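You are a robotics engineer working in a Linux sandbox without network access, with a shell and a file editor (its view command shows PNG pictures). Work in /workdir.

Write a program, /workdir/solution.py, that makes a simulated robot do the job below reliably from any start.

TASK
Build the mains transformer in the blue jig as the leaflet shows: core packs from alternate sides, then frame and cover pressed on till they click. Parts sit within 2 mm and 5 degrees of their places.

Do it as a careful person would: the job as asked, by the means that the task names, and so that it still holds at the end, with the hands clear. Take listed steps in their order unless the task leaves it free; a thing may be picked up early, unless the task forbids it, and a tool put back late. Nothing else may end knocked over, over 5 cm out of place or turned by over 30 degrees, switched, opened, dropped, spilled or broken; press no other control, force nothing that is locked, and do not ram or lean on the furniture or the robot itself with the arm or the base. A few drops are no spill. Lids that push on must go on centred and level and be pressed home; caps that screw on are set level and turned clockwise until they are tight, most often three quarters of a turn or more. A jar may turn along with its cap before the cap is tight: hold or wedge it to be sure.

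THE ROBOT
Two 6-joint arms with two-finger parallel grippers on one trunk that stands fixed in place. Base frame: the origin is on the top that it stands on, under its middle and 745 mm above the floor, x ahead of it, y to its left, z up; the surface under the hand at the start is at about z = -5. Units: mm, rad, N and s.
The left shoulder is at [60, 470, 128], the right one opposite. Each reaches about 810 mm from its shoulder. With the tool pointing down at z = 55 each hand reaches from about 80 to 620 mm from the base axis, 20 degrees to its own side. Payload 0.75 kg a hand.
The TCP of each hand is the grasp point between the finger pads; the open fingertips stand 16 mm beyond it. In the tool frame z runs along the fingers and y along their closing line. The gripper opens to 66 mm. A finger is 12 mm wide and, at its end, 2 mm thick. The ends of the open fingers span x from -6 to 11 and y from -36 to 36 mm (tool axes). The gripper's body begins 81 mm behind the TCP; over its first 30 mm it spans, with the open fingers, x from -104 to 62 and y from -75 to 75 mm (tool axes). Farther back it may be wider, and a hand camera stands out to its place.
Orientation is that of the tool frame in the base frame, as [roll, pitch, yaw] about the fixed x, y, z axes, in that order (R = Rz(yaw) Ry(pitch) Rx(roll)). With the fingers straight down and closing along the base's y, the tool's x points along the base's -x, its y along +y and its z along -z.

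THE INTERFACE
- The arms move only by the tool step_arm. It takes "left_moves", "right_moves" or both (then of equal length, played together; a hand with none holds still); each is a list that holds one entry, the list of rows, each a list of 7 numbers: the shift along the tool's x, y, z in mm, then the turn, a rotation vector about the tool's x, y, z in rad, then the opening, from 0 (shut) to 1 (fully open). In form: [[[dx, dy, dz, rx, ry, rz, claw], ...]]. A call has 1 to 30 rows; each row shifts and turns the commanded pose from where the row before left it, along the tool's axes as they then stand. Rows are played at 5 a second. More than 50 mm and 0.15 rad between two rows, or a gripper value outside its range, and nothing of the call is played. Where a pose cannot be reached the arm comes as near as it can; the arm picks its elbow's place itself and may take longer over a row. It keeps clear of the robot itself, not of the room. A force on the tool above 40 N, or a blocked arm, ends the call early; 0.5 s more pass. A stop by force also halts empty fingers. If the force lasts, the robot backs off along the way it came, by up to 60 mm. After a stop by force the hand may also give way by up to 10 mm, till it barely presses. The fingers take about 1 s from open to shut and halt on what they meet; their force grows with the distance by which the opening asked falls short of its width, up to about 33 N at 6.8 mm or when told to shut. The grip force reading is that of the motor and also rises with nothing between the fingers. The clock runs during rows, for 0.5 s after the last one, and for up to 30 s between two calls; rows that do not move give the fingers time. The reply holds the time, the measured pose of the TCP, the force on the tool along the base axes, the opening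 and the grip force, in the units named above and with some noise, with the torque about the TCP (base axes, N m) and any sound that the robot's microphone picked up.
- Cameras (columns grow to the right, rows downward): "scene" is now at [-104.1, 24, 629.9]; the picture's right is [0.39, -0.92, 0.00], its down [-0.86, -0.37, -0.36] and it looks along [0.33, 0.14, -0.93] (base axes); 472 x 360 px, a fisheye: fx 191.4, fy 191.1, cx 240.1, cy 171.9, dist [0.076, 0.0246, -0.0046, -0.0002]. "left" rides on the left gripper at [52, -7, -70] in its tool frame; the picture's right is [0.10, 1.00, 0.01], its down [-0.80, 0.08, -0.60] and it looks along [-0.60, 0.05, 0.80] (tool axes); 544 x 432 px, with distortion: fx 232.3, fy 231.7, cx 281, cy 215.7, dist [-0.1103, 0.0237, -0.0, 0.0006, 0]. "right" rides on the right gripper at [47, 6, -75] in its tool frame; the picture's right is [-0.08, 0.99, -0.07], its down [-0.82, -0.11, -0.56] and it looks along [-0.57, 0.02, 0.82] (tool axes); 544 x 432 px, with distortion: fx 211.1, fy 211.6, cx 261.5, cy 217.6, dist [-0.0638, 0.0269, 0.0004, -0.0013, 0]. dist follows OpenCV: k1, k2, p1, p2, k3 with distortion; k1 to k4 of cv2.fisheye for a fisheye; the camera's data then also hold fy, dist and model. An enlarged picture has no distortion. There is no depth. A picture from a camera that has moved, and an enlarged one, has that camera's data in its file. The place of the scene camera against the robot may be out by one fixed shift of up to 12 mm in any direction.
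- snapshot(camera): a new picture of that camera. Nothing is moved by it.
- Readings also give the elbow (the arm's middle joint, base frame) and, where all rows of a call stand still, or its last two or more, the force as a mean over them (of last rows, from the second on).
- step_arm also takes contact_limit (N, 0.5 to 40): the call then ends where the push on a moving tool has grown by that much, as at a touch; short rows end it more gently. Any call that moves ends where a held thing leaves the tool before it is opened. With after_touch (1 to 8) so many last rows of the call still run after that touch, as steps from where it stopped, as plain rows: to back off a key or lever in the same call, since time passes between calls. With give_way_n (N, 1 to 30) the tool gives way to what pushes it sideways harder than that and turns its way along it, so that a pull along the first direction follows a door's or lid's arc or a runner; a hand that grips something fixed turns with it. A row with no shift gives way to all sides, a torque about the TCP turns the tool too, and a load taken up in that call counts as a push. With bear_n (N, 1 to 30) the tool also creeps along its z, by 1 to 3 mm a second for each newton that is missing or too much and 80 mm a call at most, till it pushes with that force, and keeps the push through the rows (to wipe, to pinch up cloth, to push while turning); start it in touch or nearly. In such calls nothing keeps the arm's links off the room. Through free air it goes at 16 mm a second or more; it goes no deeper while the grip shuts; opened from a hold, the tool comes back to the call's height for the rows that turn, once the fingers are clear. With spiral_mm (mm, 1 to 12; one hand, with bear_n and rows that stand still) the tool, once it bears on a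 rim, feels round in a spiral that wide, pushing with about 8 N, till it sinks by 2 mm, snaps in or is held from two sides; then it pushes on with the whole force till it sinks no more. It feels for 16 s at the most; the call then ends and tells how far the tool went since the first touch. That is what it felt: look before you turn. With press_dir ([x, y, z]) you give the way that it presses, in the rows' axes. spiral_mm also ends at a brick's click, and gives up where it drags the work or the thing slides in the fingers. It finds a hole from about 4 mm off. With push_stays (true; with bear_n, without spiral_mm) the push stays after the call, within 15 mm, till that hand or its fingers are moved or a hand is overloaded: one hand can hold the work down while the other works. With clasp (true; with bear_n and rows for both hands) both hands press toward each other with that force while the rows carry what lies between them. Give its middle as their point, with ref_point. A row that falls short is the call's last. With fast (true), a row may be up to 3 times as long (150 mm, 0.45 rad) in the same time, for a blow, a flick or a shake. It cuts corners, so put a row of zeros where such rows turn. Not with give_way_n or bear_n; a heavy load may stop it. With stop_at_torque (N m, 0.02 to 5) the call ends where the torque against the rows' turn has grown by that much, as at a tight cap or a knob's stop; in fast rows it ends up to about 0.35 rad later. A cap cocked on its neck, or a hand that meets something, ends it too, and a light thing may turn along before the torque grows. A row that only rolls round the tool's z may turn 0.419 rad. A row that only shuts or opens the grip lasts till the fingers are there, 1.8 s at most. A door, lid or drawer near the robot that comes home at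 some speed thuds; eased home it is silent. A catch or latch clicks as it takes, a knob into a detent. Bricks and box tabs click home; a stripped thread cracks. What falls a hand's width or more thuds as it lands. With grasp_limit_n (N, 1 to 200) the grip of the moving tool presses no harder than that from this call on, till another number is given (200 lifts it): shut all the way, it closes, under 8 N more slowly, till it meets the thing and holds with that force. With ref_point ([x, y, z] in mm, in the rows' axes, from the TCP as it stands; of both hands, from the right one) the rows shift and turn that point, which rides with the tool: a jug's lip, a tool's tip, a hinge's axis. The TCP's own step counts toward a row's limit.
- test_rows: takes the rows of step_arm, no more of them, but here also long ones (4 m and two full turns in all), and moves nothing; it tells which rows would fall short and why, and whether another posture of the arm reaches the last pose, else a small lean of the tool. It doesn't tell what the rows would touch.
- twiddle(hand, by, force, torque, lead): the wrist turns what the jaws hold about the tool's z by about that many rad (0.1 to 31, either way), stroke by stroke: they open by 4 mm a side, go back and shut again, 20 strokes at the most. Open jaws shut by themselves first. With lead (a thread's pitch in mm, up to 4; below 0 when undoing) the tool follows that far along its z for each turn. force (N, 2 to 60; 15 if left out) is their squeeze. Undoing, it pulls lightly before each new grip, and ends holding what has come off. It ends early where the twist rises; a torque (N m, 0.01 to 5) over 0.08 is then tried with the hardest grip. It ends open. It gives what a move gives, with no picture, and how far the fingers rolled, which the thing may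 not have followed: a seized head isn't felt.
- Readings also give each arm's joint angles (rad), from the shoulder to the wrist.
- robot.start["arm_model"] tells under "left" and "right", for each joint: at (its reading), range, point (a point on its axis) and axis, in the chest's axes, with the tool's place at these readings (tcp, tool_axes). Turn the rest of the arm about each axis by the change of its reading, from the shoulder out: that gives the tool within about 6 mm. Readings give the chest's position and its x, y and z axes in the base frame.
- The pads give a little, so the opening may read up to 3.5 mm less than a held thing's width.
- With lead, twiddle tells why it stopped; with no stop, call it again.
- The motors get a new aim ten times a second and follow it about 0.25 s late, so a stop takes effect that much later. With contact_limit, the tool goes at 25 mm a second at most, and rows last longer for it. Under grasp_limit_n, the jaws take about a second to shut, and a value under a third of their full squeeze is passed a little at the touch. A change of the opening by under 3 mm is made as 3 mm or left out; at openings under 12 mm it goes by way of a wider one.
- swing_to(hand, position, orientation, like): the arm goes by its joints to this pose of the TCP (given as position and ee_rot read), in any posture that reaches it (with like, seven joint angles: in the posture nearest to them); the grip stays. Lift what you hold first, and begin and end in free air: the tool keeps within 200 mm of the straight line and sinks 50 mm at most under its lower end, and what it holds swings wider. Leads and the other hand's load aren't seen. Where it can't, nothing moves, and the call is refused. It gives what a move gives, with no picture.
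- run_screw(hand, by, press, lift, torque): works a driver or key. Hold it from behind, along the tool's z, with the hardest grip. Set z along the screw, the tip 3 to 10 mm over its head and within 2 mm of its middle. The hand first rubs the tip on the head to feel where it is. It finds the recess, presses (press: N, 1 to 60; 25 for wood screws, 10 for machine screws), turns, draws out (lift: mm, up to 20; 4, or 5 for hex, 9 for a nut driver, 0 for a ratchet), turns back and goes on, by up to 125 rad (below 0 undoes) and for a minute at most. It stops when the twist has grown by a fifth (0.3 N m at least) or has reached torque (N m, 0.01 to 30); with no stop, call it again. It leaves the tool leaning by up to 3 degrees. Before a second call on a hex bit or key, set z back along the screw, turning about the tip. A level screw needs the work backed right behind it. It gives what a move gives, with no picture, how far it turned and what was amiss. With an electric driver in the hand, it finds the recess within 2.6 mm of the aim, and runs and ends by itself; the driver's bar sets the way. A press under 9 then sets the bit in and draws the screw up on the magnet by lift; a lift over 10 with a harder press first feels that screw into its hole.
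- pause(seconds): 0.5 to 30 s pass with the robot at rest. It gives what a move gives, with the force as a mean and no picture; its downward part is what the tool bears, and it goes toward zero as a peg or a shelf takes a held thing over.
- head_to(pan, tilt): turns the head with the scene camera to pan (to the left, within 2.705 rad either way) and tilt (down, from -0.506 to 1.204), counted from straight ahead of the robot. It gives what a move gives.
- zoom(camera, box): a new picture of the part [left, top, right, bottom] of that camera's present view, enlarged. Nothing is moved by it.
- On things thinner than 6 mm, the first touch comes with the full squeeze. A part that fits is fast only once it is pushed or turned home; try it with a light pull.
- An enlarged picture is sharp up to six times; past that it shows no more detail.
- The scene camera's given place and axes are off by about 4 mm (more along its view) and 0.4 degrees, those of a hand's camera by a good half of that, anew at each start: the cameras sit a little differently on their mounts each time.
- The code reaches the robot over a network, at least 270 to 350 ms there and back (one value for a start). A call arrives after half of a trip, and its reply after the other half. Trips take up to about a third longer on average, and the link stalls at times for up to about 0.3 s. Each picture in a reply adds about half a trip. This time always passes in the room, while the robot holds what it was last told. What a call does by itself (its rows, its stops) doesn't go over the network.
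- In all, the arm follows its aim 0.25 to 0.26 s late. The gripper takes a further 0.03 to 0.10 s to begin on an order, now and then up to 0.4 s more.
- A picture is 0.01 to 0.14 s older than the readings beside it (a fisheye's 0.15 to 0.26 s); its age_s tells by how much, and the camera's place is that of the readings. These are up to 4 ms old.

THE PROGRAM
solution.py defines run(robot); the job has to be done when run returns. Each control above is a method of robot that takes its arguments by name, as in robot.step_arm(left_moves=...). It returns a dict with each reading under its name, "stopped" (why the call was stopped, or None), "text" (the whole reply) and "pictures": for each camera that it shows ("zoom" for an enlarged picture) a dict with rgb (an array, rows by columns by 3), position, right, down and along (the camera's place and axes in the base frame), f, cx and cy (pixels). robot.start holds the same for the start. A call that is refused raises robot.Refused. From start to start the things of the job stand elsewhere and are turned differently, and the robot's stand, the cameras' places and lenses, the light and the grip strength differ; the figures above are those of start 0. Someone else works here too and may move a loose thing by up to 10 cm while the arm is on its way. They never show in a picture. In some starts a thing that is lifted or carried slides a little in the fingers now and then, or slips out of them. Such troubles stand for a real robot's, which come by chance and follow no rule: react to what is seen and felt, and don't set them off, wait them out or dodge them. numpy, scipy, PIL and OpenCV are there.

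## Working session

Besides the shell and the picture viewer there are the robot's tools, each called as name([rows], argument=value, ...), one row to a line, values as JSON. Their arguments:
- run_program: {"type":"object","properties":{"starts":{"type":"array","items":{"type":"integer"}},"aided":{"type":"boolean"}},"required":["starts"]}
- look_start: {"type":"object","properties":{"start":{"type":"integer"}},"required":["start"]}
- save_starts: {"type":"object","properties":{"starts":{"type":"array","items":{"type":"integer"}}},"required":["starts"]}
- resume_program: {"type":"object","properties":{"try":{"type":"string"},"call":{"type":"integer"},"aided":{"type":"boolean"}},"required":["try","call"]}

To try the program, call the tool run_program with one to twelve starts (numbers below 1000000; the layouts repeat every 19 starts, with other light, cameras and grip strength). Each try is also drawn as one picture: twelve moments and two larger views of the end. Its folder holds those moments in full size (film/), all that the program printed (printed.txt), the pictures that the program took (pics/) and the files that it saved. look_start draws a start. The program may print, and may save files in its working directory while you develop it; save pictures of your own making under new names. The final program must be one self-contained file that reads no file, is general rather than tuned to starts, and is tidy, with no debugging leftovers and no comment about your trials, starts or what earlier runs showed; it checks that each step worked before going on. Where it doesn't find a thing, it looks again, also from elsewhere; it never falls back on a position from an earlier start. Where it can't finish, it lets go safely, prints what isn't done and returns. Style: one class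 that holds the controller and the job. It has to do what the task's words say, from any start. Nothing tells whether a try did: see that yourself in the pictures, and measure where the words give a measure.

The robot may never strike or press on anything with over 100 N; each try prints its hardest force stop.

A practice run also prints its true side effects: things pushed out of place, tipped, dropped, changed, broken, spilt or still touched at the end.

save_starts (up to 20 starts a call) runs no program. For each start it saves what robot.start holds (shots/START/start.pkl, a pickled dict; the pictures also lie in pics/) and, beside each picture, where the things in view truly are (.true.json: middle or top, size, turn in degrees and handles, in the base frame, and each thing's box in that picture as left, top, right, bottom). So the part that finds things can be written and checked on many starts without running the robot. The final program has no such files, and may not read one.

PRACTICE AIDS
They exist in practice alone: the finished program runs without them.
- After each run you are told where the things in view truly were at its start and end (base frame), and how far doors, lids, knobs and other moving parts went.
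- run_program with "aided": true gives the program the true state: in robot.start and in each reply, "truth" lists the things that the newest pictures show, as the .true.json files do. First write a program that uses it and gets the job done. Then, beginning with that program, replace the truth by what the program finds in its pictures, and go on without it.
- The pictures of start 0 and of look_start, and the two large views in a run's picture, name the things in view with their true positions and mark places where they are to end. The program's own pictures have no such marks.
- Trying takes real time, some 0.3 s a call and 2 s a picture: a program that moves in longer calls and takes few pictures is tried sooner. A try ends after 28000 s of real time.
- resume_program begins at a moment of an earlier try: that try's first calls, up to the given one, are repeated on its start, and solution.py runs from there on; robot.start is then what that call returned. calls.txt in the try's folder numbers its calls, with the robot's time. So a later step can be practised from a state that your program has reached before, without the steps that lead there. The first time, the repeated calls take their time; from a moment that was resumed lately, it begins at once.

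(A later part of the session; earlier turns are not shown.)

```bash
cd /workdir && wc -l src/* && cat src/g_look.py
```

```text
   102 src/a_geom.py
   321 src/b_shapes.py
   211 src/c_vision.py
    78 src/d_arm.py
   221 src/e_search.py
   337 src/f_motion.py
   368 src/g_look.py
   743 src/h_job.py
  2381 total
    # ---- looking with a hand camera

    def zoom(self, camera, lens, points):
        """An enlarged picture that covers points given in the camera's frame."""
        uv, size = project(lens, points), np.array(lens["rgb"].shape[1::-1])
        low, high = np.clip(uv.min(0), 0, size - 60), np.clip(uv.max(0), 60, size)
        centre, half = (low + high) / 2, np.maximum((high - low) / 2, 30)
        box = np.r_[np.maximum(centre - half, 0), np.minimum(centre + half, size)]
        return self.robot.zoom(camera=camera, box=box.astype(int).tolist())["pictures"]["zoom"]

    def camera(self):
        return self.tool() @ self.arm.mount_fix @ self.arm.mount

    def hand_view(self, points, margin):
        local = apply(inv(self.camera()), points)[:, None] + block(both(margin), both(margin), [0])
        picture = self.zoom(self.arm.hand, self.arm.lens, local.reshape(-1, 3))
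        return make_view(picture, self.tool() @ self.arm.mount_fix @ inv(self.read())
                         @ camera_pose(picture))

    def in_hand(self):
        return moved(self.held, self.tool())

    def in_the_way(self, body):
        """What may hide parts of a body from the hand camera."""
        near = [b for b in self.things() + ([self.in_hand()] if self.held else [])
                if norm(middle(b) - middle(body)) < 170
                and (b.shape is not body.shape or norm(middle(b) - middle(body)) > 5)]
        return [Body(fingers_shape(self.opening()), self.tool()), *near]

    def shows(self, view, body):
        """Whether a view has enough of a body's edges in sight to judge by."""
        return len(outline(view, body, self.in_the_way(body))[0]) > 50

    def calibrate_camera(self):
        """Finds how the camera truly sits against the fingers."""
        view = self.hand_view([self.tool()[:3, 3]], 55)
        fingers = Body(fingers_shape(self.opening()), self.tool())
        guesses = [moved(fingers, frame(at=view.pose[:3, 2] * d)) for d in range(-8, 9, 2)]
        best = max((fit(view, guess, (), spread(3, 3, 0.004, 0.004), fingers.pose, 1.0)
                    for guess in sweep(view, guesses, (), 9, 3, 0.5, 1.0)),
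                   key=lambda found: found.support)
        DBG.view('fingers', view, [best.body], (), best.support, gap(fingers.pose, best.body.pose))  # dbg
        if best.support > 0.5:
            self.arm.mount_fix = inv(best.body.pose) @ fingers.pose @ self.arm.mount_fix
            self.arm.calibrated = True

    def sensitivity(self, body, slots):
        """How the seen pose of a body departs from the believed one with each unknown."""
        q, tool, at = self.joints(), self.tool(), body.pose[:3, 3]
        joints = jacobian(self.arm.shoulder, q + self.arm.errors[:6], at) @ self.sag(q)
        axes = np.kron(np.eye(2), tool[:3, :3])
        axes[:3, 3:] = np.cross(tool[:3, :3].T, at - tool[:3, 3]).T
        rates = np.zeros((6, len(self.doubt)))
        rates[:, self.arm.slots] = -np.c_[joints, axes, axes]
        rates[:3, SCALE_SLOT] = self.camera()[:3, 3] - at
        rates[:, slots] = np.eye(6)
        return rates

    def forget(self, slots, doubt, keep=0.0):
        """Lets what is known of some unknowns fade towards a given doubt."""
        self.doubt[slots] *= keep
        self.doubt[:, slots] *= keep
        self.doubt[slots, slots] += (1 - keep ** 2) * np.square(doubt)

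    def learn(self, body, slots, found):
        """Updates the arms' errors, the scale, the jig and a body from a sight of it."""
        errors, scale, jig = [arm.errors for arm in self.arms], self.scale, self.jig
        seen, information = inv(self.camera()) @ found.body.pose, found.information[:6, :6]
        noise = spread(0.1, 0.1, 0.002, 0.002)[:6, :6]
        weight = np.linalg.solve(9 * np.eye(6) + information @ noise, information)
        change, now = np.zeros(len(self.doubt)), body

        def corrected(old, by):
            return Body(old.shape, nudged(old.pose, by), self.scale)

        for _ in range(3):
            rates = self.sensitivity(now, slots)
            gain = self.doubt @ rates.T @ np.linalg.solve(
                np.eye(6) + weight @ rates @ self.doubt @ rates.T, weight)
            sighted = self.camera() @ frame(seen[:3, :3], seen[:3, 3] * self.scale / scale)
            change = gain @ (gap(now.pose, sighted) + rates @ change)
            for arm, before in zip(self.arms, errors):
                arm.errors = before + change[arm.slots]
            self.scale = scale * np.exp(change[SCALE_SLOT])
            self.jig, now = corrected(jig, change[JIG_SLOTS]), corrected(body, change[slots])
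        self.doubt -= gain @ rates @ self.doubt
        self.doubt = (self.doubt + self.doubt.T) / 2
        return now

    def match(self, view, body, doubt, axis=(0, 0, 1)):
        """The best fit of a body that may be off by a doubt, turned mainly about one axis."""
        others, sight = self.in_the_way(body), middle(body) - view.pose[:3, 3]
        far, size = norm(sight), norm(body.shape.high - body.shape.low) / 2
        reach = 3 * np.sqrt(np.linalg.eigvalsh(doubt[:3, :3])[-1])
        cell = float(np.clip(reach / 12, 0.5, size / 30))

        def steps(limit, step):
            count = min(int(limit / step), 7)
            return np.arange(-count, count + 1) * max(step, limit / 7)

        turns = steps(3 * np.sqrt(axis @ doubt[3:6, 3:6] @ axis), 2 * cell / size)
        depths = steps(2.5 * np.sqrt(sight @ doubt[:3, :3] @ sight) / far ** 2, 2.5 * cell / size)
        guesses = [moved(rocked(body, np.multiply(axis, angle)), frame(at=sight * share))
                   for angle in turns for share in depths]
        starts = [body]
        if reach > 2:
            starts += sweep(view, guesses, others, reach, 3, cell, 2 * cell)
        fits = [fit(view, start, others, doubt, body.pose, 2 * cell) for start in starts]

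        def merit(seen):
            off = gap(body.pose, seen.pose)
            return likeness(view, seen, others) - 0.005 * off @ np.linalg.solve(doubt[:6, :6], off)

        best = max((f._replace(support=merit(f.body)) for f in fits), key=lambda f: f.support)
        DBG.view('match ' + body.shape.name, view, [best.body], others, best.support, gap(body.pose, best.body.pose), prior=body, doubt=doubt)  # dbg
        return best

    def locate(self, body, slots, also=(), least=0.55):
        """Looks at a body and learns from it; None if it isn't there."""
        self.steady()
        if not (self.arm.calibrated or self.held):
            self.calibrate_camera()
        travelled = norm(gap(self.arm.looked_from, self.read()) * [1, 1, 1, 150, 150, 150])
        keep = np.exp(-(travelled + 3) / 150)
        self.forget(self.arm.slots[16:], ARM_DOUBT[16:], keep)
        self.arm.errors[16:] *= keep
        self.arm.looked_from = self.read()
        body = body._replace(scale=self.scale)
        rates, doubt = self.sensitivity(body, slots), spread(0.5, 0.5, 0.004, 0.006)
        doubt[:6, :6] += 1.5 * rates @ self.doubt @ rates.T
        margin = 6 + 2.5 * np.sqrt(np.diag(doubt)[:2].max())
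        self.view = self.hand_view(np.concatenate([corners(b) for b in (body, *also)]), margin)
        found = self.match(self.view, body, doubt)
        if found.support < least or (body.shape is I_PACK and hue_share(
                self.view, found.body, self.in_the_way(body),
                table_colour(self.view.picture["rgb"])) < 0.25):
            return None
        return self.learn(body, slots, found)

    def viewpoints(self, point, heights, margin):
        """Joint angles with some room at which the camera sees a point between the fingers."""
        eye, poses = (self.arm.mount_fix @ self.arm.mount)[:3, 3], []
        for height, pitch, yaw in itertools.product(heights, (0, -0.3, 0.3), range(0, 360, 30)):
            pose = turn(z=yaw * DEG) @ DOWN @ turn(y=pitch)
            sight = pose[:3, :3] @ ((20, 0, TIP[2]) - eye)
            pose = frame(at=point - apply(pose, eye)) @ pose
            poses.append(frame(at=sight * (self.table() + height - pose[2, 3]) / sight[2]) @ pose)
        return [self.joints_for(pose) for pose in poses if self.room_at(pose) > margin]

    def calibrate_arm(self):
        """Looks at the jig from several sides, which shows the errors of the arm's joints.

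        Tells how often the jig was seen.
        """
        visited, sights = [], 0
        for heights, margin in (((190, 260), 45), ((130, 190), 25), ((120, 230), 20),
                                ((120,), 20)):
            poses = self.viewpoints(self.jig.pose[:3, 3], heights, margin)
            if not poses:
                continue
            q = max(poses, key=lambda q: min(
                (norm((q - v) * (2, 2, 2, 1, 2, 0.6)) for v in visited),
                default=-norm(q - self.joints())))
            visited.append(q)
            self.travel(q)
            sights += self.locate(self.jig, JIG_SLOTS) is not None
            DBG.say('cal', self.arm.hand, self.arm.errors[:10] * 1e3, self.scale, self.jig.pose[:3, 3], yaw_of(self.jig.pose) / DEG)  # dbg
        return sights

    # ---- looking with the scene camera

    def overview(self, pan):
        self.note(self.robot.head_to(pan=float(pan), tilt=1.15))
        self.scene = self.robot.snapshot(camera="scene")["pictures"]["scene"]
        return self.scene

    def scene_view(self, point, half):
        """An enlarged view of the table about a point, past the camera's pole."""
        pan = np.clip(np.round(np.arctan2(point[1], point[0] + 30) / 0.75), -3, 3) * 0.75
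        if abs(pan - self.reading["head pan, tilt"][0]) > 0.1:
            self.overview(pan)
        around = point + block((-half, 0, half), (-half, 0, half), [0])
        picture = self.zoom("scene", self.scene,
                            apply(inv(self.scene_fix @ camera_pose(self.scene)), around))
        return make_view(picture, self.scene_fix @ camera_pose(picture))

    def find_jig(self):
        for pan in (0.0, 1.5, -1.5, 0.75, -0.75, 2.25, -2.25):
            picture = self.overview(pan)
            _, tone = table_plan(picture, np.arange(-100, 400, 10), np.arange(-300, 300, 10), 0)
            for slab in blue_slabs(picture, np.median(tone, (0, 1)), 5):
                view = self.scene_view(slab[:3, 3], 140)
                guesses = [Body(JIG, shift(z=20) @ slab @ turn(z=a * DEG), scale)
                           for a in range(-8, 9, 2) for scale in np.arange(0.88, 1.13, 0.03)]
                for guess in sweep(view, guesses, [POLE], 30, 3, 2):
                    found = fit(view, grounded(view, guess, -5), [POLE],
                                spread(20, 0.5, 0.003, 0.1, 0.05), reach=4)
                    DBG.view('scene jig', view, [found.body], [POLE], found.support)  # dbg
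                    if found.support > 0.65:
                        pose = found.body.pose
                        self.jig = placed(found.body, flat(*pose[:3, 3], yaw_of(pose)))
                        self.scale, self.scene_jig = found.body.scale, pose[:3, 3]
                        return
        raise RuntimeError("the jig was not found")

    def find_leaflet(self):
        """Finds the leaflet, and lets the jig's x run from its reader's left to right."""
        found = []
        for pan in (2.25, 0.0, -2.25, 1.2, -1.2):
            found.append(match_leaflet(self.overview(pan), self.table(), self.jig.pose[:3, 3]))
            if found[-1][0] > 0.7:
                break
        score, leaflet = max(found, key=lambda item: item[0])
        DBG.say('leaflet', score, leaflet.pose[:3, 3], yaw_of(leaflet.pose) / DEG)  # dbg
        if score < 0.5:
            raise RuntimeError("the leaflet was not found")
        self.fixtures.append(leaflet)
        if leaflet.pose[:3, 0] @ self.jig.pose[:3, 0] < 0:
            self.jig = placed(self.jig, self.jig.pose @ turn(z=np.pi))

    # ---- finding the parts

    def busy_spots(self, view, centre, white, fingers):
        """The spots of a tile that show something, their hues and what hides them."""
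        for spot in centre + block(*[np.arange(-105, 106, 70)] * 2, [0]):
            points, others = spot + block(*[np.arange(-36, 37, 2)] * 2, [15]), []
            for body in (*self.fixtures, *fingers):
                hidden = hides(body, view.pose[:3, 3], points, 8)
                points, others = points[~hidden], others + [body] * bool(hidden.any())
            uv = pixels(view, points)
            uv = (uv[inside(view, uv)] / 2).astype(int)
            if len(uv) < 100:
                continue
            hue = hues(colours(view, points), white)
            if (edge_maps(view, 2)[:, uv[:, 1], uv[:, 0]].max(0) > 0.5).sum() >= 25:
                yield spot, hue, others + [b for b in self.things() if clearance(b, spot) < 80]
            elif len(uv) > 1300 and hue["grey"].mean() > 0.97 and all(
                    norm(spot - known) > 50 for known in self.free_spots):
                self.free_spots.append(spot)

    def levels(self, spot, disorder):
        """The heights over the table at which a part may lie about a spot."""
        levels = [0]
        if disorder == LEANING and clearance(self.jig, spot) < 40:
            top = max((corners(part)[:, 2].max() for part in self.built), default=0)
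            near = np.abs(spot - self.jig.pose[:3, 3])[:2].max() < 55
            levels += list(DECK + np.arange(-3, top * near, 20))
        return levels

    def scan(self, view, centre, shapes, disorder, fingers=()):
        """Rates where parts might lie in one tile of the table."""
        white, found = table_colour(view.picture["rgb"]), []
        for spot, hue, others in self.busy_spots(view, centre, white, fingers):
            for shape, level, how in itertools.product(
                    shapes, self.levels(spot, disorder), {min(disorder, LYING), disorder}):
                needed = list(shape.patches)[:2 if how == LYING else 1]
                if all(hue[name].sum() < 15 for name in needed):
                    continue
                resting = is_pack(shape) and disorder < LEANING
                guesses = [set_on(Body(shape, pose, 1.0 if is_rest(shape) else self.scale),
                                  spot + (0, 0, level + REST * resting))
                           for pose in attitudes(shape, how)]
                for score, body in search(view, guesses, 42, others, white, how == LEANING):
                    if resting and not on_rest(view, body, white):
                        body = grounded(view, body, spot[2])
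                    if how > UPRIGHT and ends_swapped(view, body, others):
                        body = upended(body)
                    found.append((score, body))
        DBG.view('scan', view, [b for s, b in sorted(found, key=lambda f: -f[0]) if s > 0.5], fingers, max([s for s, b in found], default=0), doubt=centre)  # dbg
        return found

    def missing(self):
        """The names of the things that still matter and whose places are not known."""
        needed = [shape.name for shape in RESTS + [step.shape for step in STEPS[len(self.built):]]]
        return set(Counter(needed) - Counter(part.shape.name for part in self.loose))

    def can_lie(self, body):
        """Whether a body has room where it is and something to lie on."""
        parts = [part for part in self.loose if not is_rest(part.shape)]
        for part in [] if is_rest(body.shape) else parts:
            below = middle(body)[2] < corners(part)[:, 2].max()
            if twins(body, part) or (below and overlap(body, part, -5)):
                return False
        if (any(collides(body, other) for other in self.things())
                or any(clearance(other, middle(body)) < 0 for other in self.fixtures)):
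            return False
        sunk = moved(body, shift(z=-8))
        return corners(sunk)[:, 2].min() < self.table() + REST or any(
            collides(sunk, other) for other in self.things())

    def adopt(self, found, least):
        """Takes the best of what a scan has found for the missing things."""
        for score, body in sorted(found, key=lambda item: (item[1].shape is I_PACK, -item[0])):
            body = body if leans(body) else levelled(body)
            doubts = sum(b.shape is body.shape and overlap(body, b, -5) for b in self.phantoms)
            doubts += 2 * (leans(body) and not any(overlap(body, b, 8) for b in self.things()))
            if (score > least + 0.06 * doubts and body.shape.name in self.missing()
                    and self.can_lie(body)):
                self.loose.append(body)
                self.first_seen.setdefault(body.shape.name, middle(body))
                DBG.say('found', body.shape.name, score, middle(body), yaw_of(body.pose) / DEG, body.pose[2, :3])  # dbg

    def tiles(self):
        return sorted(block((-170, 110, 390), (-420, -140, 140, 420), [self.table()]),
                      key=lambda centre: np.arctan2(centre[1], centre[0] + 30))

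    def survey(self, centres, shapes, disorder, least=0.5):
        """Looks tiles of the table over with the scene camera, and turns it ahead again."""
        self.park()
        self.adopt([item for centre in centres for item in self.scan(
            self.scene_view(centre, 180), centre, shapes, disorder)], least)
        self.overview(0.0)

    def scout(self, centre, shapes, disorder, least=0.65):
        """Looks one tile of the table over with a hand camera, each time from another side."""
        centre = np.array([*centre[:2], self.table()])

        def staleness(q):
            return norm(q - self.joints()) + 5 * sum(
                np.exp(-norm((q - before) * (5, 5, 5, 1, 1, 0.5))) for before in self.scouted)

        for arm in sorted(self.arms, key=lambda arm: norm(arm.shoulder - centre)):
            self.use(arm)
            poses = sorted(self.viewpoints(centre, (150,), 20), key=staleness)
            q = next(filter(self.route, poses[:3]), None)
            if q is not None:
                break
        else:
            return
        self.scouted.append(q)
        self.set_claw(FULL_OPENING)
        self.travel(q)
        view = self.hand_view(centre + block(both(110), both(110), [0]), 10)
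        fingers = [Body(fingers_shape(self.opening()), self.tool())]
        for shape in shapes:
            if shape.name in self.missing():
                self.adopt(self.scan(view, centre, [shape], disorder, fingers), least)
        with contextlib.suppress(self.robot.Refused):
            self.reset_command()

    def look_for(self, shape, last_seen, disorder=UPRIGHT):
        """Looks for a part around where it was last seen, and everywhere if there is no other."""
        near = np.array([*last_seen[:2], self.table()])
        close = [(self.scout, near, disorder, 0.75), (self.survey, [near], UPRIGHT, 0.8),
                 (self.scout, near, LEANING, 0.65), (self.scout, near, LEANING, 0.6)]
        grid = sorted(block(range(-200, 601, 160), range(-480, 481, 160), [self.table()]),
                      key=lambda centre: norm(centre - near))
        wide = [(self.survey, self.tiles(), LYING, 0.65)]
        wide += [(self.scout, centre, LEANING, 0.65) for centre in grid]
        for k, (look, where, how, least) in enumerate(close + wide):
            if shape.name not in self.missing() or (k >= len(close) and self.parts(shape)):
                return
            look(where, [shape], how, least)

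    def parts(self, shape):
        """The loose parts of a shape, with their numbers."""
        return [item for item in enumerate(self.loose) if item[1].shape is shape]

    def find_parts(self):
        """The scene camera finds the parts; a hand camera makes sure of the packs."""
        self.survey(self.tiles(), [COIL, FRAME, COVER, E_PACK, I_PACK], UPRIGHT)
        for pack, rest in zip((E_PACK, I_PACK), RESTS):
            spots = np.array([middle(part) for _, part in self.parts(pack)])
            self.loose = [part for part in self.loose if part.shape is not pack]
            for _ in range(2):
                if len(spots) and {pack.name, rest.name} & self.missing():
                    centre = spots[norms(spots - spots[0]) < 140].mean(0)
                    self.scout(centre, [pack, rest], UPRIGHT, 0.6)
```

```bash
cd /workdir && cat src/f_motion.py
```

```text
# -------------------------------------------------------------- controller

# What the filter estimates.  For each arm: six joint offsets, four terms of sag, a fixed and
# a wandering error of the tool.  Then the things' scale, the jig and the part in view.
ARM_DOUBT = np.r_[[0.03] * 6, [0.006] * 4, [0.8] * 3, [0.005] * 3, [0.35] * 3, [0.002] * 3]
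SCALE_SLOT, JIG_SLOTS, PART_SLOTS = 44, np.arange(45, 51), np.arange(51, 57)
FULL_OPENING = 66.0

# The leaflet's steps: each part and its place on the jig, whose x runs from left to right.
STEPS = [Body(COIL, shift(z=-POCKET)),
         *[Body(shape, turn(z=np.pi * (k + side)) @ shift(x, 0, k * LAYER))
           for k in range(4) for shape, side, x in ((E_PACK, 0, -4.5), (I_PACK, 1, -18.4))],
         Body(FRAME, frame()), Body(COVER, shift(z=41.5))]
LAST_PACK = 8

# From where each part goes home, and how far from there it arrives, in its own frame.
ENTRY = {"coil": (0, 0, POCKET + 3), "E pack": (-30, 0, 2.5), "I pack": (-4.5, 0, 2.5),
         "frame": (0, 0, 37.5), "cover": (0, 0, 10)}
ARRIVAL = {"coil": (0, 0, 14), "E pack": (-10, 0, 14), "I pack": (-10, 0, 14),
           "frame": (0, 0, 28), "cover": (0, 0, 16)}

# How the fingers take each upright part: (yaw, cost) of the hand, and (x, z, cost) of their tips.
GRIPS = {"coil": ([(90, 0), (-90, 0), (0, 0.5), (180, 0.5)], [(0, 41, 0)]),
         "E pack": ([(0, 0), (180, 2)], [(-1.5, 2, 0), (-10, 2, 0.5), (7, 2, 0.5)]),
         "I pack": ([(0, 0), (180, 2)], [(-2.5, 2, 0)]),
         "frame": ([(90, 0), (-90, 0)], [(0, 26, 0)]),
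         "cover": ([(0, 0), (180, 0), (90, 0), (-90, 0)], [(0, 5, 0)])}
WIDTHS = {"coil": (26.2, 33.4), "E pack": (36, 54), "I pack": (9, 54), "frame": (52.6, 54),
          "cover": (29.3, 33.3)}
OFF_CENTRE = {"coil": (5, 11), "E pack": (11, 22.5), "I pack": (3, 18), "frame": (0, 18),
              "cover": (8, 9)}
HEIGHTS = {"coil": (41, 25, 9), "E pack": (2,), "I pack": (2,), "frame": (26, 12), "cover": (5, 10)}
LOOKALIKE = {"coil": (0, 0, 90), "E pack": (0, 0, 180), "I pack": (0, 90, 0), "frame": (0, 0, 90),
             "cover": (0, 0, 90)}
WEIGHTS = {"coil": 0.6, "E pack": 0.9, "I pack": 0.3, "frame": 0.5, "cover": 0.1}
PITCHES = (0, -0.2, 0.2, -0.38, 0.38)
CLICKING = ("frame", "cover")
HOVER, MOST_LEAN, MOST_ASIDE = 60, 1.05, 680
TOLERANCE = (2, 2, 2, 5 * DEG, 5 * DEG, 5 * DEG)
TURN_SLACK = (0.015, 0.015, 0.012)


class TransformerBuilder:
    """Moves the arms, keeps track of the things, and does the leaflet's steps."""

    def __init__(self, robot):
        self.robot, self.reading = robot, dict(robot.start)
        self.arms = []
        for k, hand in enumerate(HANDS):
            self.arm = SimpleNamespace(
                hand=hand, claw=1.0, errors=np.zeros(22), slots=np.arange(22) + 22 * k,
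                shoulder=np.add(robot.start["arm_model"][hand]["point"][1],
                                robot.start["chest position"]),
                lens=robot.start["pictures"][hand], mount_fix=frame(), calibrated=False,
                bias=np.zeros(6), refused=[], adrift=True)
            self.arm.command = self.arm.looked_from = self.read()
            self.arm.mount = inv(self.read()) @ camera_pose(self.arm.lens)
            self.arms.append(self.arm)
        self.doubt = np.diag(np.r_[ARM_DOUBT, ARM_DOUBT, 0.015, [10, 10, 7, 0, 0, 0.02] * 2] ** 2)
        self.fixtures = [POLE] + [Body(STAND, frame(at=arm.shoulder)) for arm in self.arms]
        self.jig, self.scale = None, 1.0
        self.scene = self.scene_jig = self.view = None
        self.scene_fix, self.first_seen = frame(), {}
        self.loose, self.free_spots, self.phantoms, self.scouted = [], [], [], []
        self.built, self.checked, self.faulty = [], 0, np.inf
        self.held = self.grip = self.way_out = self.lost = None
        self.chances = 0
        self.clicked = self.unsure = self.troubled = False

    # ---- where the tool is

    def read(self):
        """The tool's pose by the motors."""
        angles = self.reading[self.arm.hand + "_ee_rot"]
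        return frame(Rotation.from_euler("xyz", angles).as_matrix(),
                     self.reading[self.arm.hand + "_position"])

    def opening(self):
        return self.reading[self.arm.hand + "_opening"]

    def load(self):
        return norm(self.reading[self.arm.hand + "_force"])

    def joints(self):
        return inverse(self.arm.shoulder, self.read())

    def sag(self, q):
        """The joints' errors for each of the ten terms that model them."""
        return np.c_[np.eye(6), np.diag(jacobian(self.arm.shoulder, q)[2] / 300)[:, 1:5]]

    def true_links(self, q):
        errors = self.arm.errors
        poses = links(self.arm.shoulder, q + self.sag(q) @ errors[:10])
        poses[6] = poses[6] @ nudged(frame(), errors[10:16] + errors[16:])
        return poses

    def tool(self):
        """The tool's true pose, as far as the cameras have shown it."""
        return self.true_links(self.joints())[6]

    def joints_for(self, tool):
        """What the joints read when the tool truly is at this pose."""
        errors = self.arm.errors
        q = inverse(self.arm.shoulder, tool @ inv(nudged(frame(), errors[10:16] + errors[16:])))
        return q - self.sag(q - errors[:6]) @ errors[:10]

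    # ---- moving

    def note(self, reply):
        self.reading.update(reply)
        heard = reply["text"].partition("heard:")[2].partition("\n")[0]
        self.clicked |= "snap" in heard or "click" in heard
        return reply

    def rows(self, path):
        """The rows that lead the command through these joint angles, and where it ends."""
        pose, rows = self.arm.command, []
        for q in path:
            goal = forward(self.arm.shoulder, q)
            way = gap(pose, goal)
            for left in range(int(max(norm(way[:3]) / 45, norm(way[3:]) / 0.14)) + 1, 0, -1):
                step = inv(pose) @ between(pose, goal, 1 / left)
                step = np.r_[step[:3, 3].round(1), (rotvec(step) / DEG).round(2) * DEG]
                rows.append([*step.tolist(), self.arm.claw])
                pose = pose @ nudged(frame(), step)
        return rows, pose

    def send(self, rows, **options):
        """Plays rows.  A stop or a row that falls short is a mishap."""
        for first in range(0, len(rows), 30):
            moves = {self.arm.hand + "_moves": [rows[first:first + 30]]}
            reply = self.note(self.robot.step_arm(**moves, **options))
            short = "out of reach" in reply["text"]
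            if short:
                self.arm.refused.append(inverse(self.arm.shoulder, self.arm.command))
            if short or reply["stopped"]:
                self.arm.command, self.arm.adrift = self.read(), True
                raise RuntimeError(reply["stopped"] or "a pose was out of reach")

    def play(self, path, force=(0, 0, 0)):
        """Leads the joints along a path while the fingertips push with a force (N)."""
        q = path[-1]
        rates = jacobian(self.arm.shoulder, q, apply(forward(self.arm.shoulder, q), TIP))[:3]
        weight = WEIGHTS[self.held.shape.name] * self.scale ** 3 if self.held else 0
        lean = self.arm.bias + np.add(force, (0, 0, weight)) @ rates / STIFFNESS
        rows, self.arm.command = self.rows([q + lean - droop(q) for q in path])
        self.send(rows)

    def reset_command(self):
        """Rows shift the commanded pose, which is only known for sure after a swing to it."""
        hand, q = self.arm.hand, self.joints()
        pose = forward(self.arm.shoulder, q + self.arm.bias - droop(q))
        self.note(self.robot.swing_to(
            hand=hand, position=pose[:3, 3].tolist(), like=self.reading[hand + "_joint angles"],
            orientation=Rotation.from_matrix(pose[:3, :3]).as_euler("xyz").tolist()))
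        self.arm.command, self.arm.adrift = pose, False

    def steady(self):
        """Lets the arm come to rest, so that the readings hold for the next picture."""
        self.note(self.robot.pause(seconds=0.5))

    def set_claw(self, opening):
        self.arm.claw = float(np.clip(opening / FULL_OPENING, 0, 1))
        self.send([[0.0] * 6 + [self.arm.claw]] * 2)

    def glide(self, goal, pace=3.0, force=(0, 0, 0)):
        """Moves the tool straight; each joint's command leads by what its friction takes."""
        start = self.tool()
        way = gap(start, goal)
        count = int(max(norm(way[:3]), 150 * norm(way[3:])) / pace) + 3
        shares = 1 - np.linspace(1, 0, count + 1) ** 1.4
        path = np.clip([self.joints_for(between(start, goal, share)) for share in shares],
                       np.minimum(JOINT_LOW, self.joints()), np.maximum(JOINT_HIGH, self.joints()))
        pull = np.clip(np.diff(path, axis=0) / np.diff(shares)[:, None] / 0.002, -1, 1)
        first = path[0] + 0.7 * drag(path[0]) * pull[0]
        self.play([first, *(path[1:] + drag(path[-1]) * pull)], force)
        DBG.move(self, 'glide', path[-1], path[0], force)  # dbg

    def business_end(self):
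        """The point that has to be placed, in the tool's frame."""
        return self.held.pose[:3, 3] if self.held else TIP

    def miss(self, goal):
        """The shift and the turn that would bring the business end to where the goal has it."""
        end = frame(at=self.business_end())
        return gap(self.tool() @ end, goal @ end)

    def trim(self, goal, aside, height, force=None):
        """Mends a small miss with the few joints that serve best; the others stay stuck.

        A dying shake takes those joints through their friction.  With a force, the tool
        is to bear on something.  While it is in the air, the miss tunes the commands.
        """
        q, slack = self.joints(), np.array([aside, aside, height, *TURN_SLACK])
        rates = jacobian(self.arm.shoulder, q, apply(self.read(), self.business_end()))
        rates, miss = rates / slack[:, None], self.miss(goal) / slack

        def step_of(free):
            return np.linalg.lstsq(rates * free, miss, rcond=None)[0]

        def expected(free):
            return norm(np.c_[rates @ step_of(free) - miss, 0.4 * rates * SCATTER * free])

        choices = np.array(list(itertools.product((0, 1), repeat=6)))[1:]
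        free = min(choices if force is None else choices[choices[:, 1] == 1], key=expected)
        target, shake = q + step_of(free), (drag(q) + BREAKAWAY) * free
        self.play([target + shake * (1.3 - 0.13 * k) * (-1) ** k for k in range(8)] + [target],
                  (0, 0, 0) if force is None else force)
        DBG.move(self, 'trim', target, q, force)  # dbg
        if force is None or self.miss(goal)[2] < -1.5:
            self.arm.bias += 0.3 * np.clip(target - self.joints(), -0.01, 0.01)

    def settle(self, goal, aside, height, force=None, tries=8):
        """Trims until the business end is within a slack (mm) of where the goal has it.

        Gives the distance that is left.
        """
        bias = self.arm.bias.copy()
        if norm(self.miss(goal)[:3]) > 4 and force is None:
            self.glide(goal)
        for _ in range(tries):
            miss = np.abs(self.miss(goal))
            if norm(miss[:2]) < aside and (miss[2:] < (height, *TURN_SLACK)).all():
                break
            self.trim(goal, aside, height, force)
            if self.load() > 22:
                break
        DBG.say('settle', _, self.miss(goal) * DBG.U, force)  # dbg
        if self.miss(goal)[2] < -1.5 and self.reading[self.arm.hand + "_force"][2] > 5:
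            self.arm.bias = bias
        return norm(self.miss(goal)[:3])

    def rise(self, by):
        self.glide(shift(z=by) @ self.tool(), 5.0)

    # ---- finding a way

    def table(self):
        return self.jig.pose[2, 3] - DECK * self.scale if self.jig else 0.0

    def assembly(self):
        return [Body(b.shape, self.jig.pose @ b.pose, self.scale) for b in self.built]

    def things(self):
        return [self.jig, *self.assembly(), *self.loose] if self.jig else []

    def room(self, path, working=False):
        """The room that the arm has at each of these joint angles.

        The fingertips of a working hand don't count.  The robot keeps its arm off the
        pole by the readings, so these count there, too.  What stands far out to the sides
        isn't known, so the arm keeps away from there.
        """
        ends = finger_backs(58, (15, 28, 42, 56)) if working else finger_backs(self.opening())
        if self.held and not working:
            box = np.linspace(self.held.shape.low, self.held.shape.high, 4) * self.scale
            ends = np.r_[ends, apply(self.held.pose, block(*box.T))]
        spheres = np.r_[SPHERES, np.c_[np.full(len(ends), 6), ends, np.zeros(len(ends))]]
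        poses = np.array([(self.true_links(q), links(self.arm.shoulder, q)) for q in path])
        on = poses[:, :, spheres[:, 0].astype(int)].swapaxes(0, 1)
        true, read = np.einsum("kpsij,sj->kpsi", on[..., :3, :3], spheres[:, 1:4]) + on[..., :3, 3]
        least = np.minimum.reduce([true[..., 2] - self.table(), clearance(POLE, read),
                                   MOST_ASIDE - np.abs(true[..., 1])])
        for body in self.fixtures:
            own = (spheres[:, 0] == 1) * (body.shape is STAND)
            least = np.minimum(least, clearance(body, true) + 1000 * own)
        for body in self.things():
            least = np.minimum(least, clearance(body, true) + 1000 * working * (spheres[:, 4] == 0))
        return (least - spheres[:, 4]).min(1)

    def room_at(self, tool):
        """The room that the arm has for work at a tool pose; none if it can't be there."""
        q = self.joints_for(tool)
        if within_range(q, 0.1) and all(np.abs(q - bad).max() > 0.05 for bad in self.arm.refused):
            return self.room([q], working=True)[0]
        return 0.0

    def route(self, goal):
        """Joint angles at the corners of a free way to the goal, as low and short as may be."""
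        start = self.joints()
        ends, rooms = [self.true_links(q)[6] for q in (start, goal)], self.room([start, goal])
        spare = min(4, leeway([start, goal], self.opening())) - 1

        def via(pose, height, radius):
            out = pose[:2, 3] - self.arm.shoulder[:2]
            place = self.arm.shoulder[:2] + out * np.clip(norm(out), 170, radius) / norm(out)
            return self.joints_for(frame(pose[:3, :3], (*place, max(height, pose[2, 3]))))

        def free(path, caution):
            places = np.array([self.true_links(q)[6, :3, 3] for q in path])
            needed = [min(room, 0.7 * room) - 1.5 + norms((places - end[:3, 3]) * caution)
                      for room, end in zip(rooms, ends)]
            return ((self.room(path) > np.minimum(np.minimum(*needed), 15)).all()
                    and leeway(path, self.opening()) > spare)

        low, top = sorted(pose[2, 3] for pose in ends)
        detours = sorted(itertools.product((low, top, top + 30, top + 70, top + 130, 330, 380),
                                           (900, 480, 400, 320, 240, 170)),
                         key=lambda detour: detour[0] - 0.3 * min(detour[1], 550))
        for aside, (height, radius) in itertools.product((0.5, 0.08), detours):
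            lifts = np.minimum(height, (height, top + 30, low + 130, low + 60, low))
            for lift in np.unique(lifts)[::-1]:
                way = [start, via(ends[0], lift, 900), via(ends[0], height, radius),
                       via(ends[1], height, radius), via(ends[1], lift, 900), goal]
                if (all(within_range(q) or norm(q - start) < 1e-3 for q in way)
                        and free(self.along(way, 15), (aside, aside, 0.08))):
                    return way
        self.arm.refused.append(goal)
        return None

    def along(self, way, stride):
        """Joint angles along a way, about a stride (mm) apart."""
        path = []
        for a, b in zip(way, way[1:]):
            speed = np.max([np.abs(jacobian(self.arm.shoulder, q) @ (b - a)) for q in (a, b)], 0)
            count = int(np.ceil(max(norm(speed[:3]), 200 * norm(speed[3:])) / stride - 0.02))
            path += [a + (b - a) * (k + 1) / count for k in range(count)]
        return path or [way[-1]]

    def travel(self, goal):
        """Goes through free air to a tool pose, or to joint angles."""
        goal = self.joints_for(goal) if goal.ndim == 2 else goal
        way = self.route(goal)
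        if way is None:
            raise RuntimeError("there is no free way for the arm")
        self.play(self.along(way, 20 if self.held else 27) + [goal])

    def use(self, arm):
        """Makes this arm the working one; the other gets out of its way."""
        if arm is not self.arm:
            self.park()
            self.arm = arm

    def park(self):
        if np.abs(self.joints() - PARKED).max() > 0.1:
            self.travel(PARKED)
```

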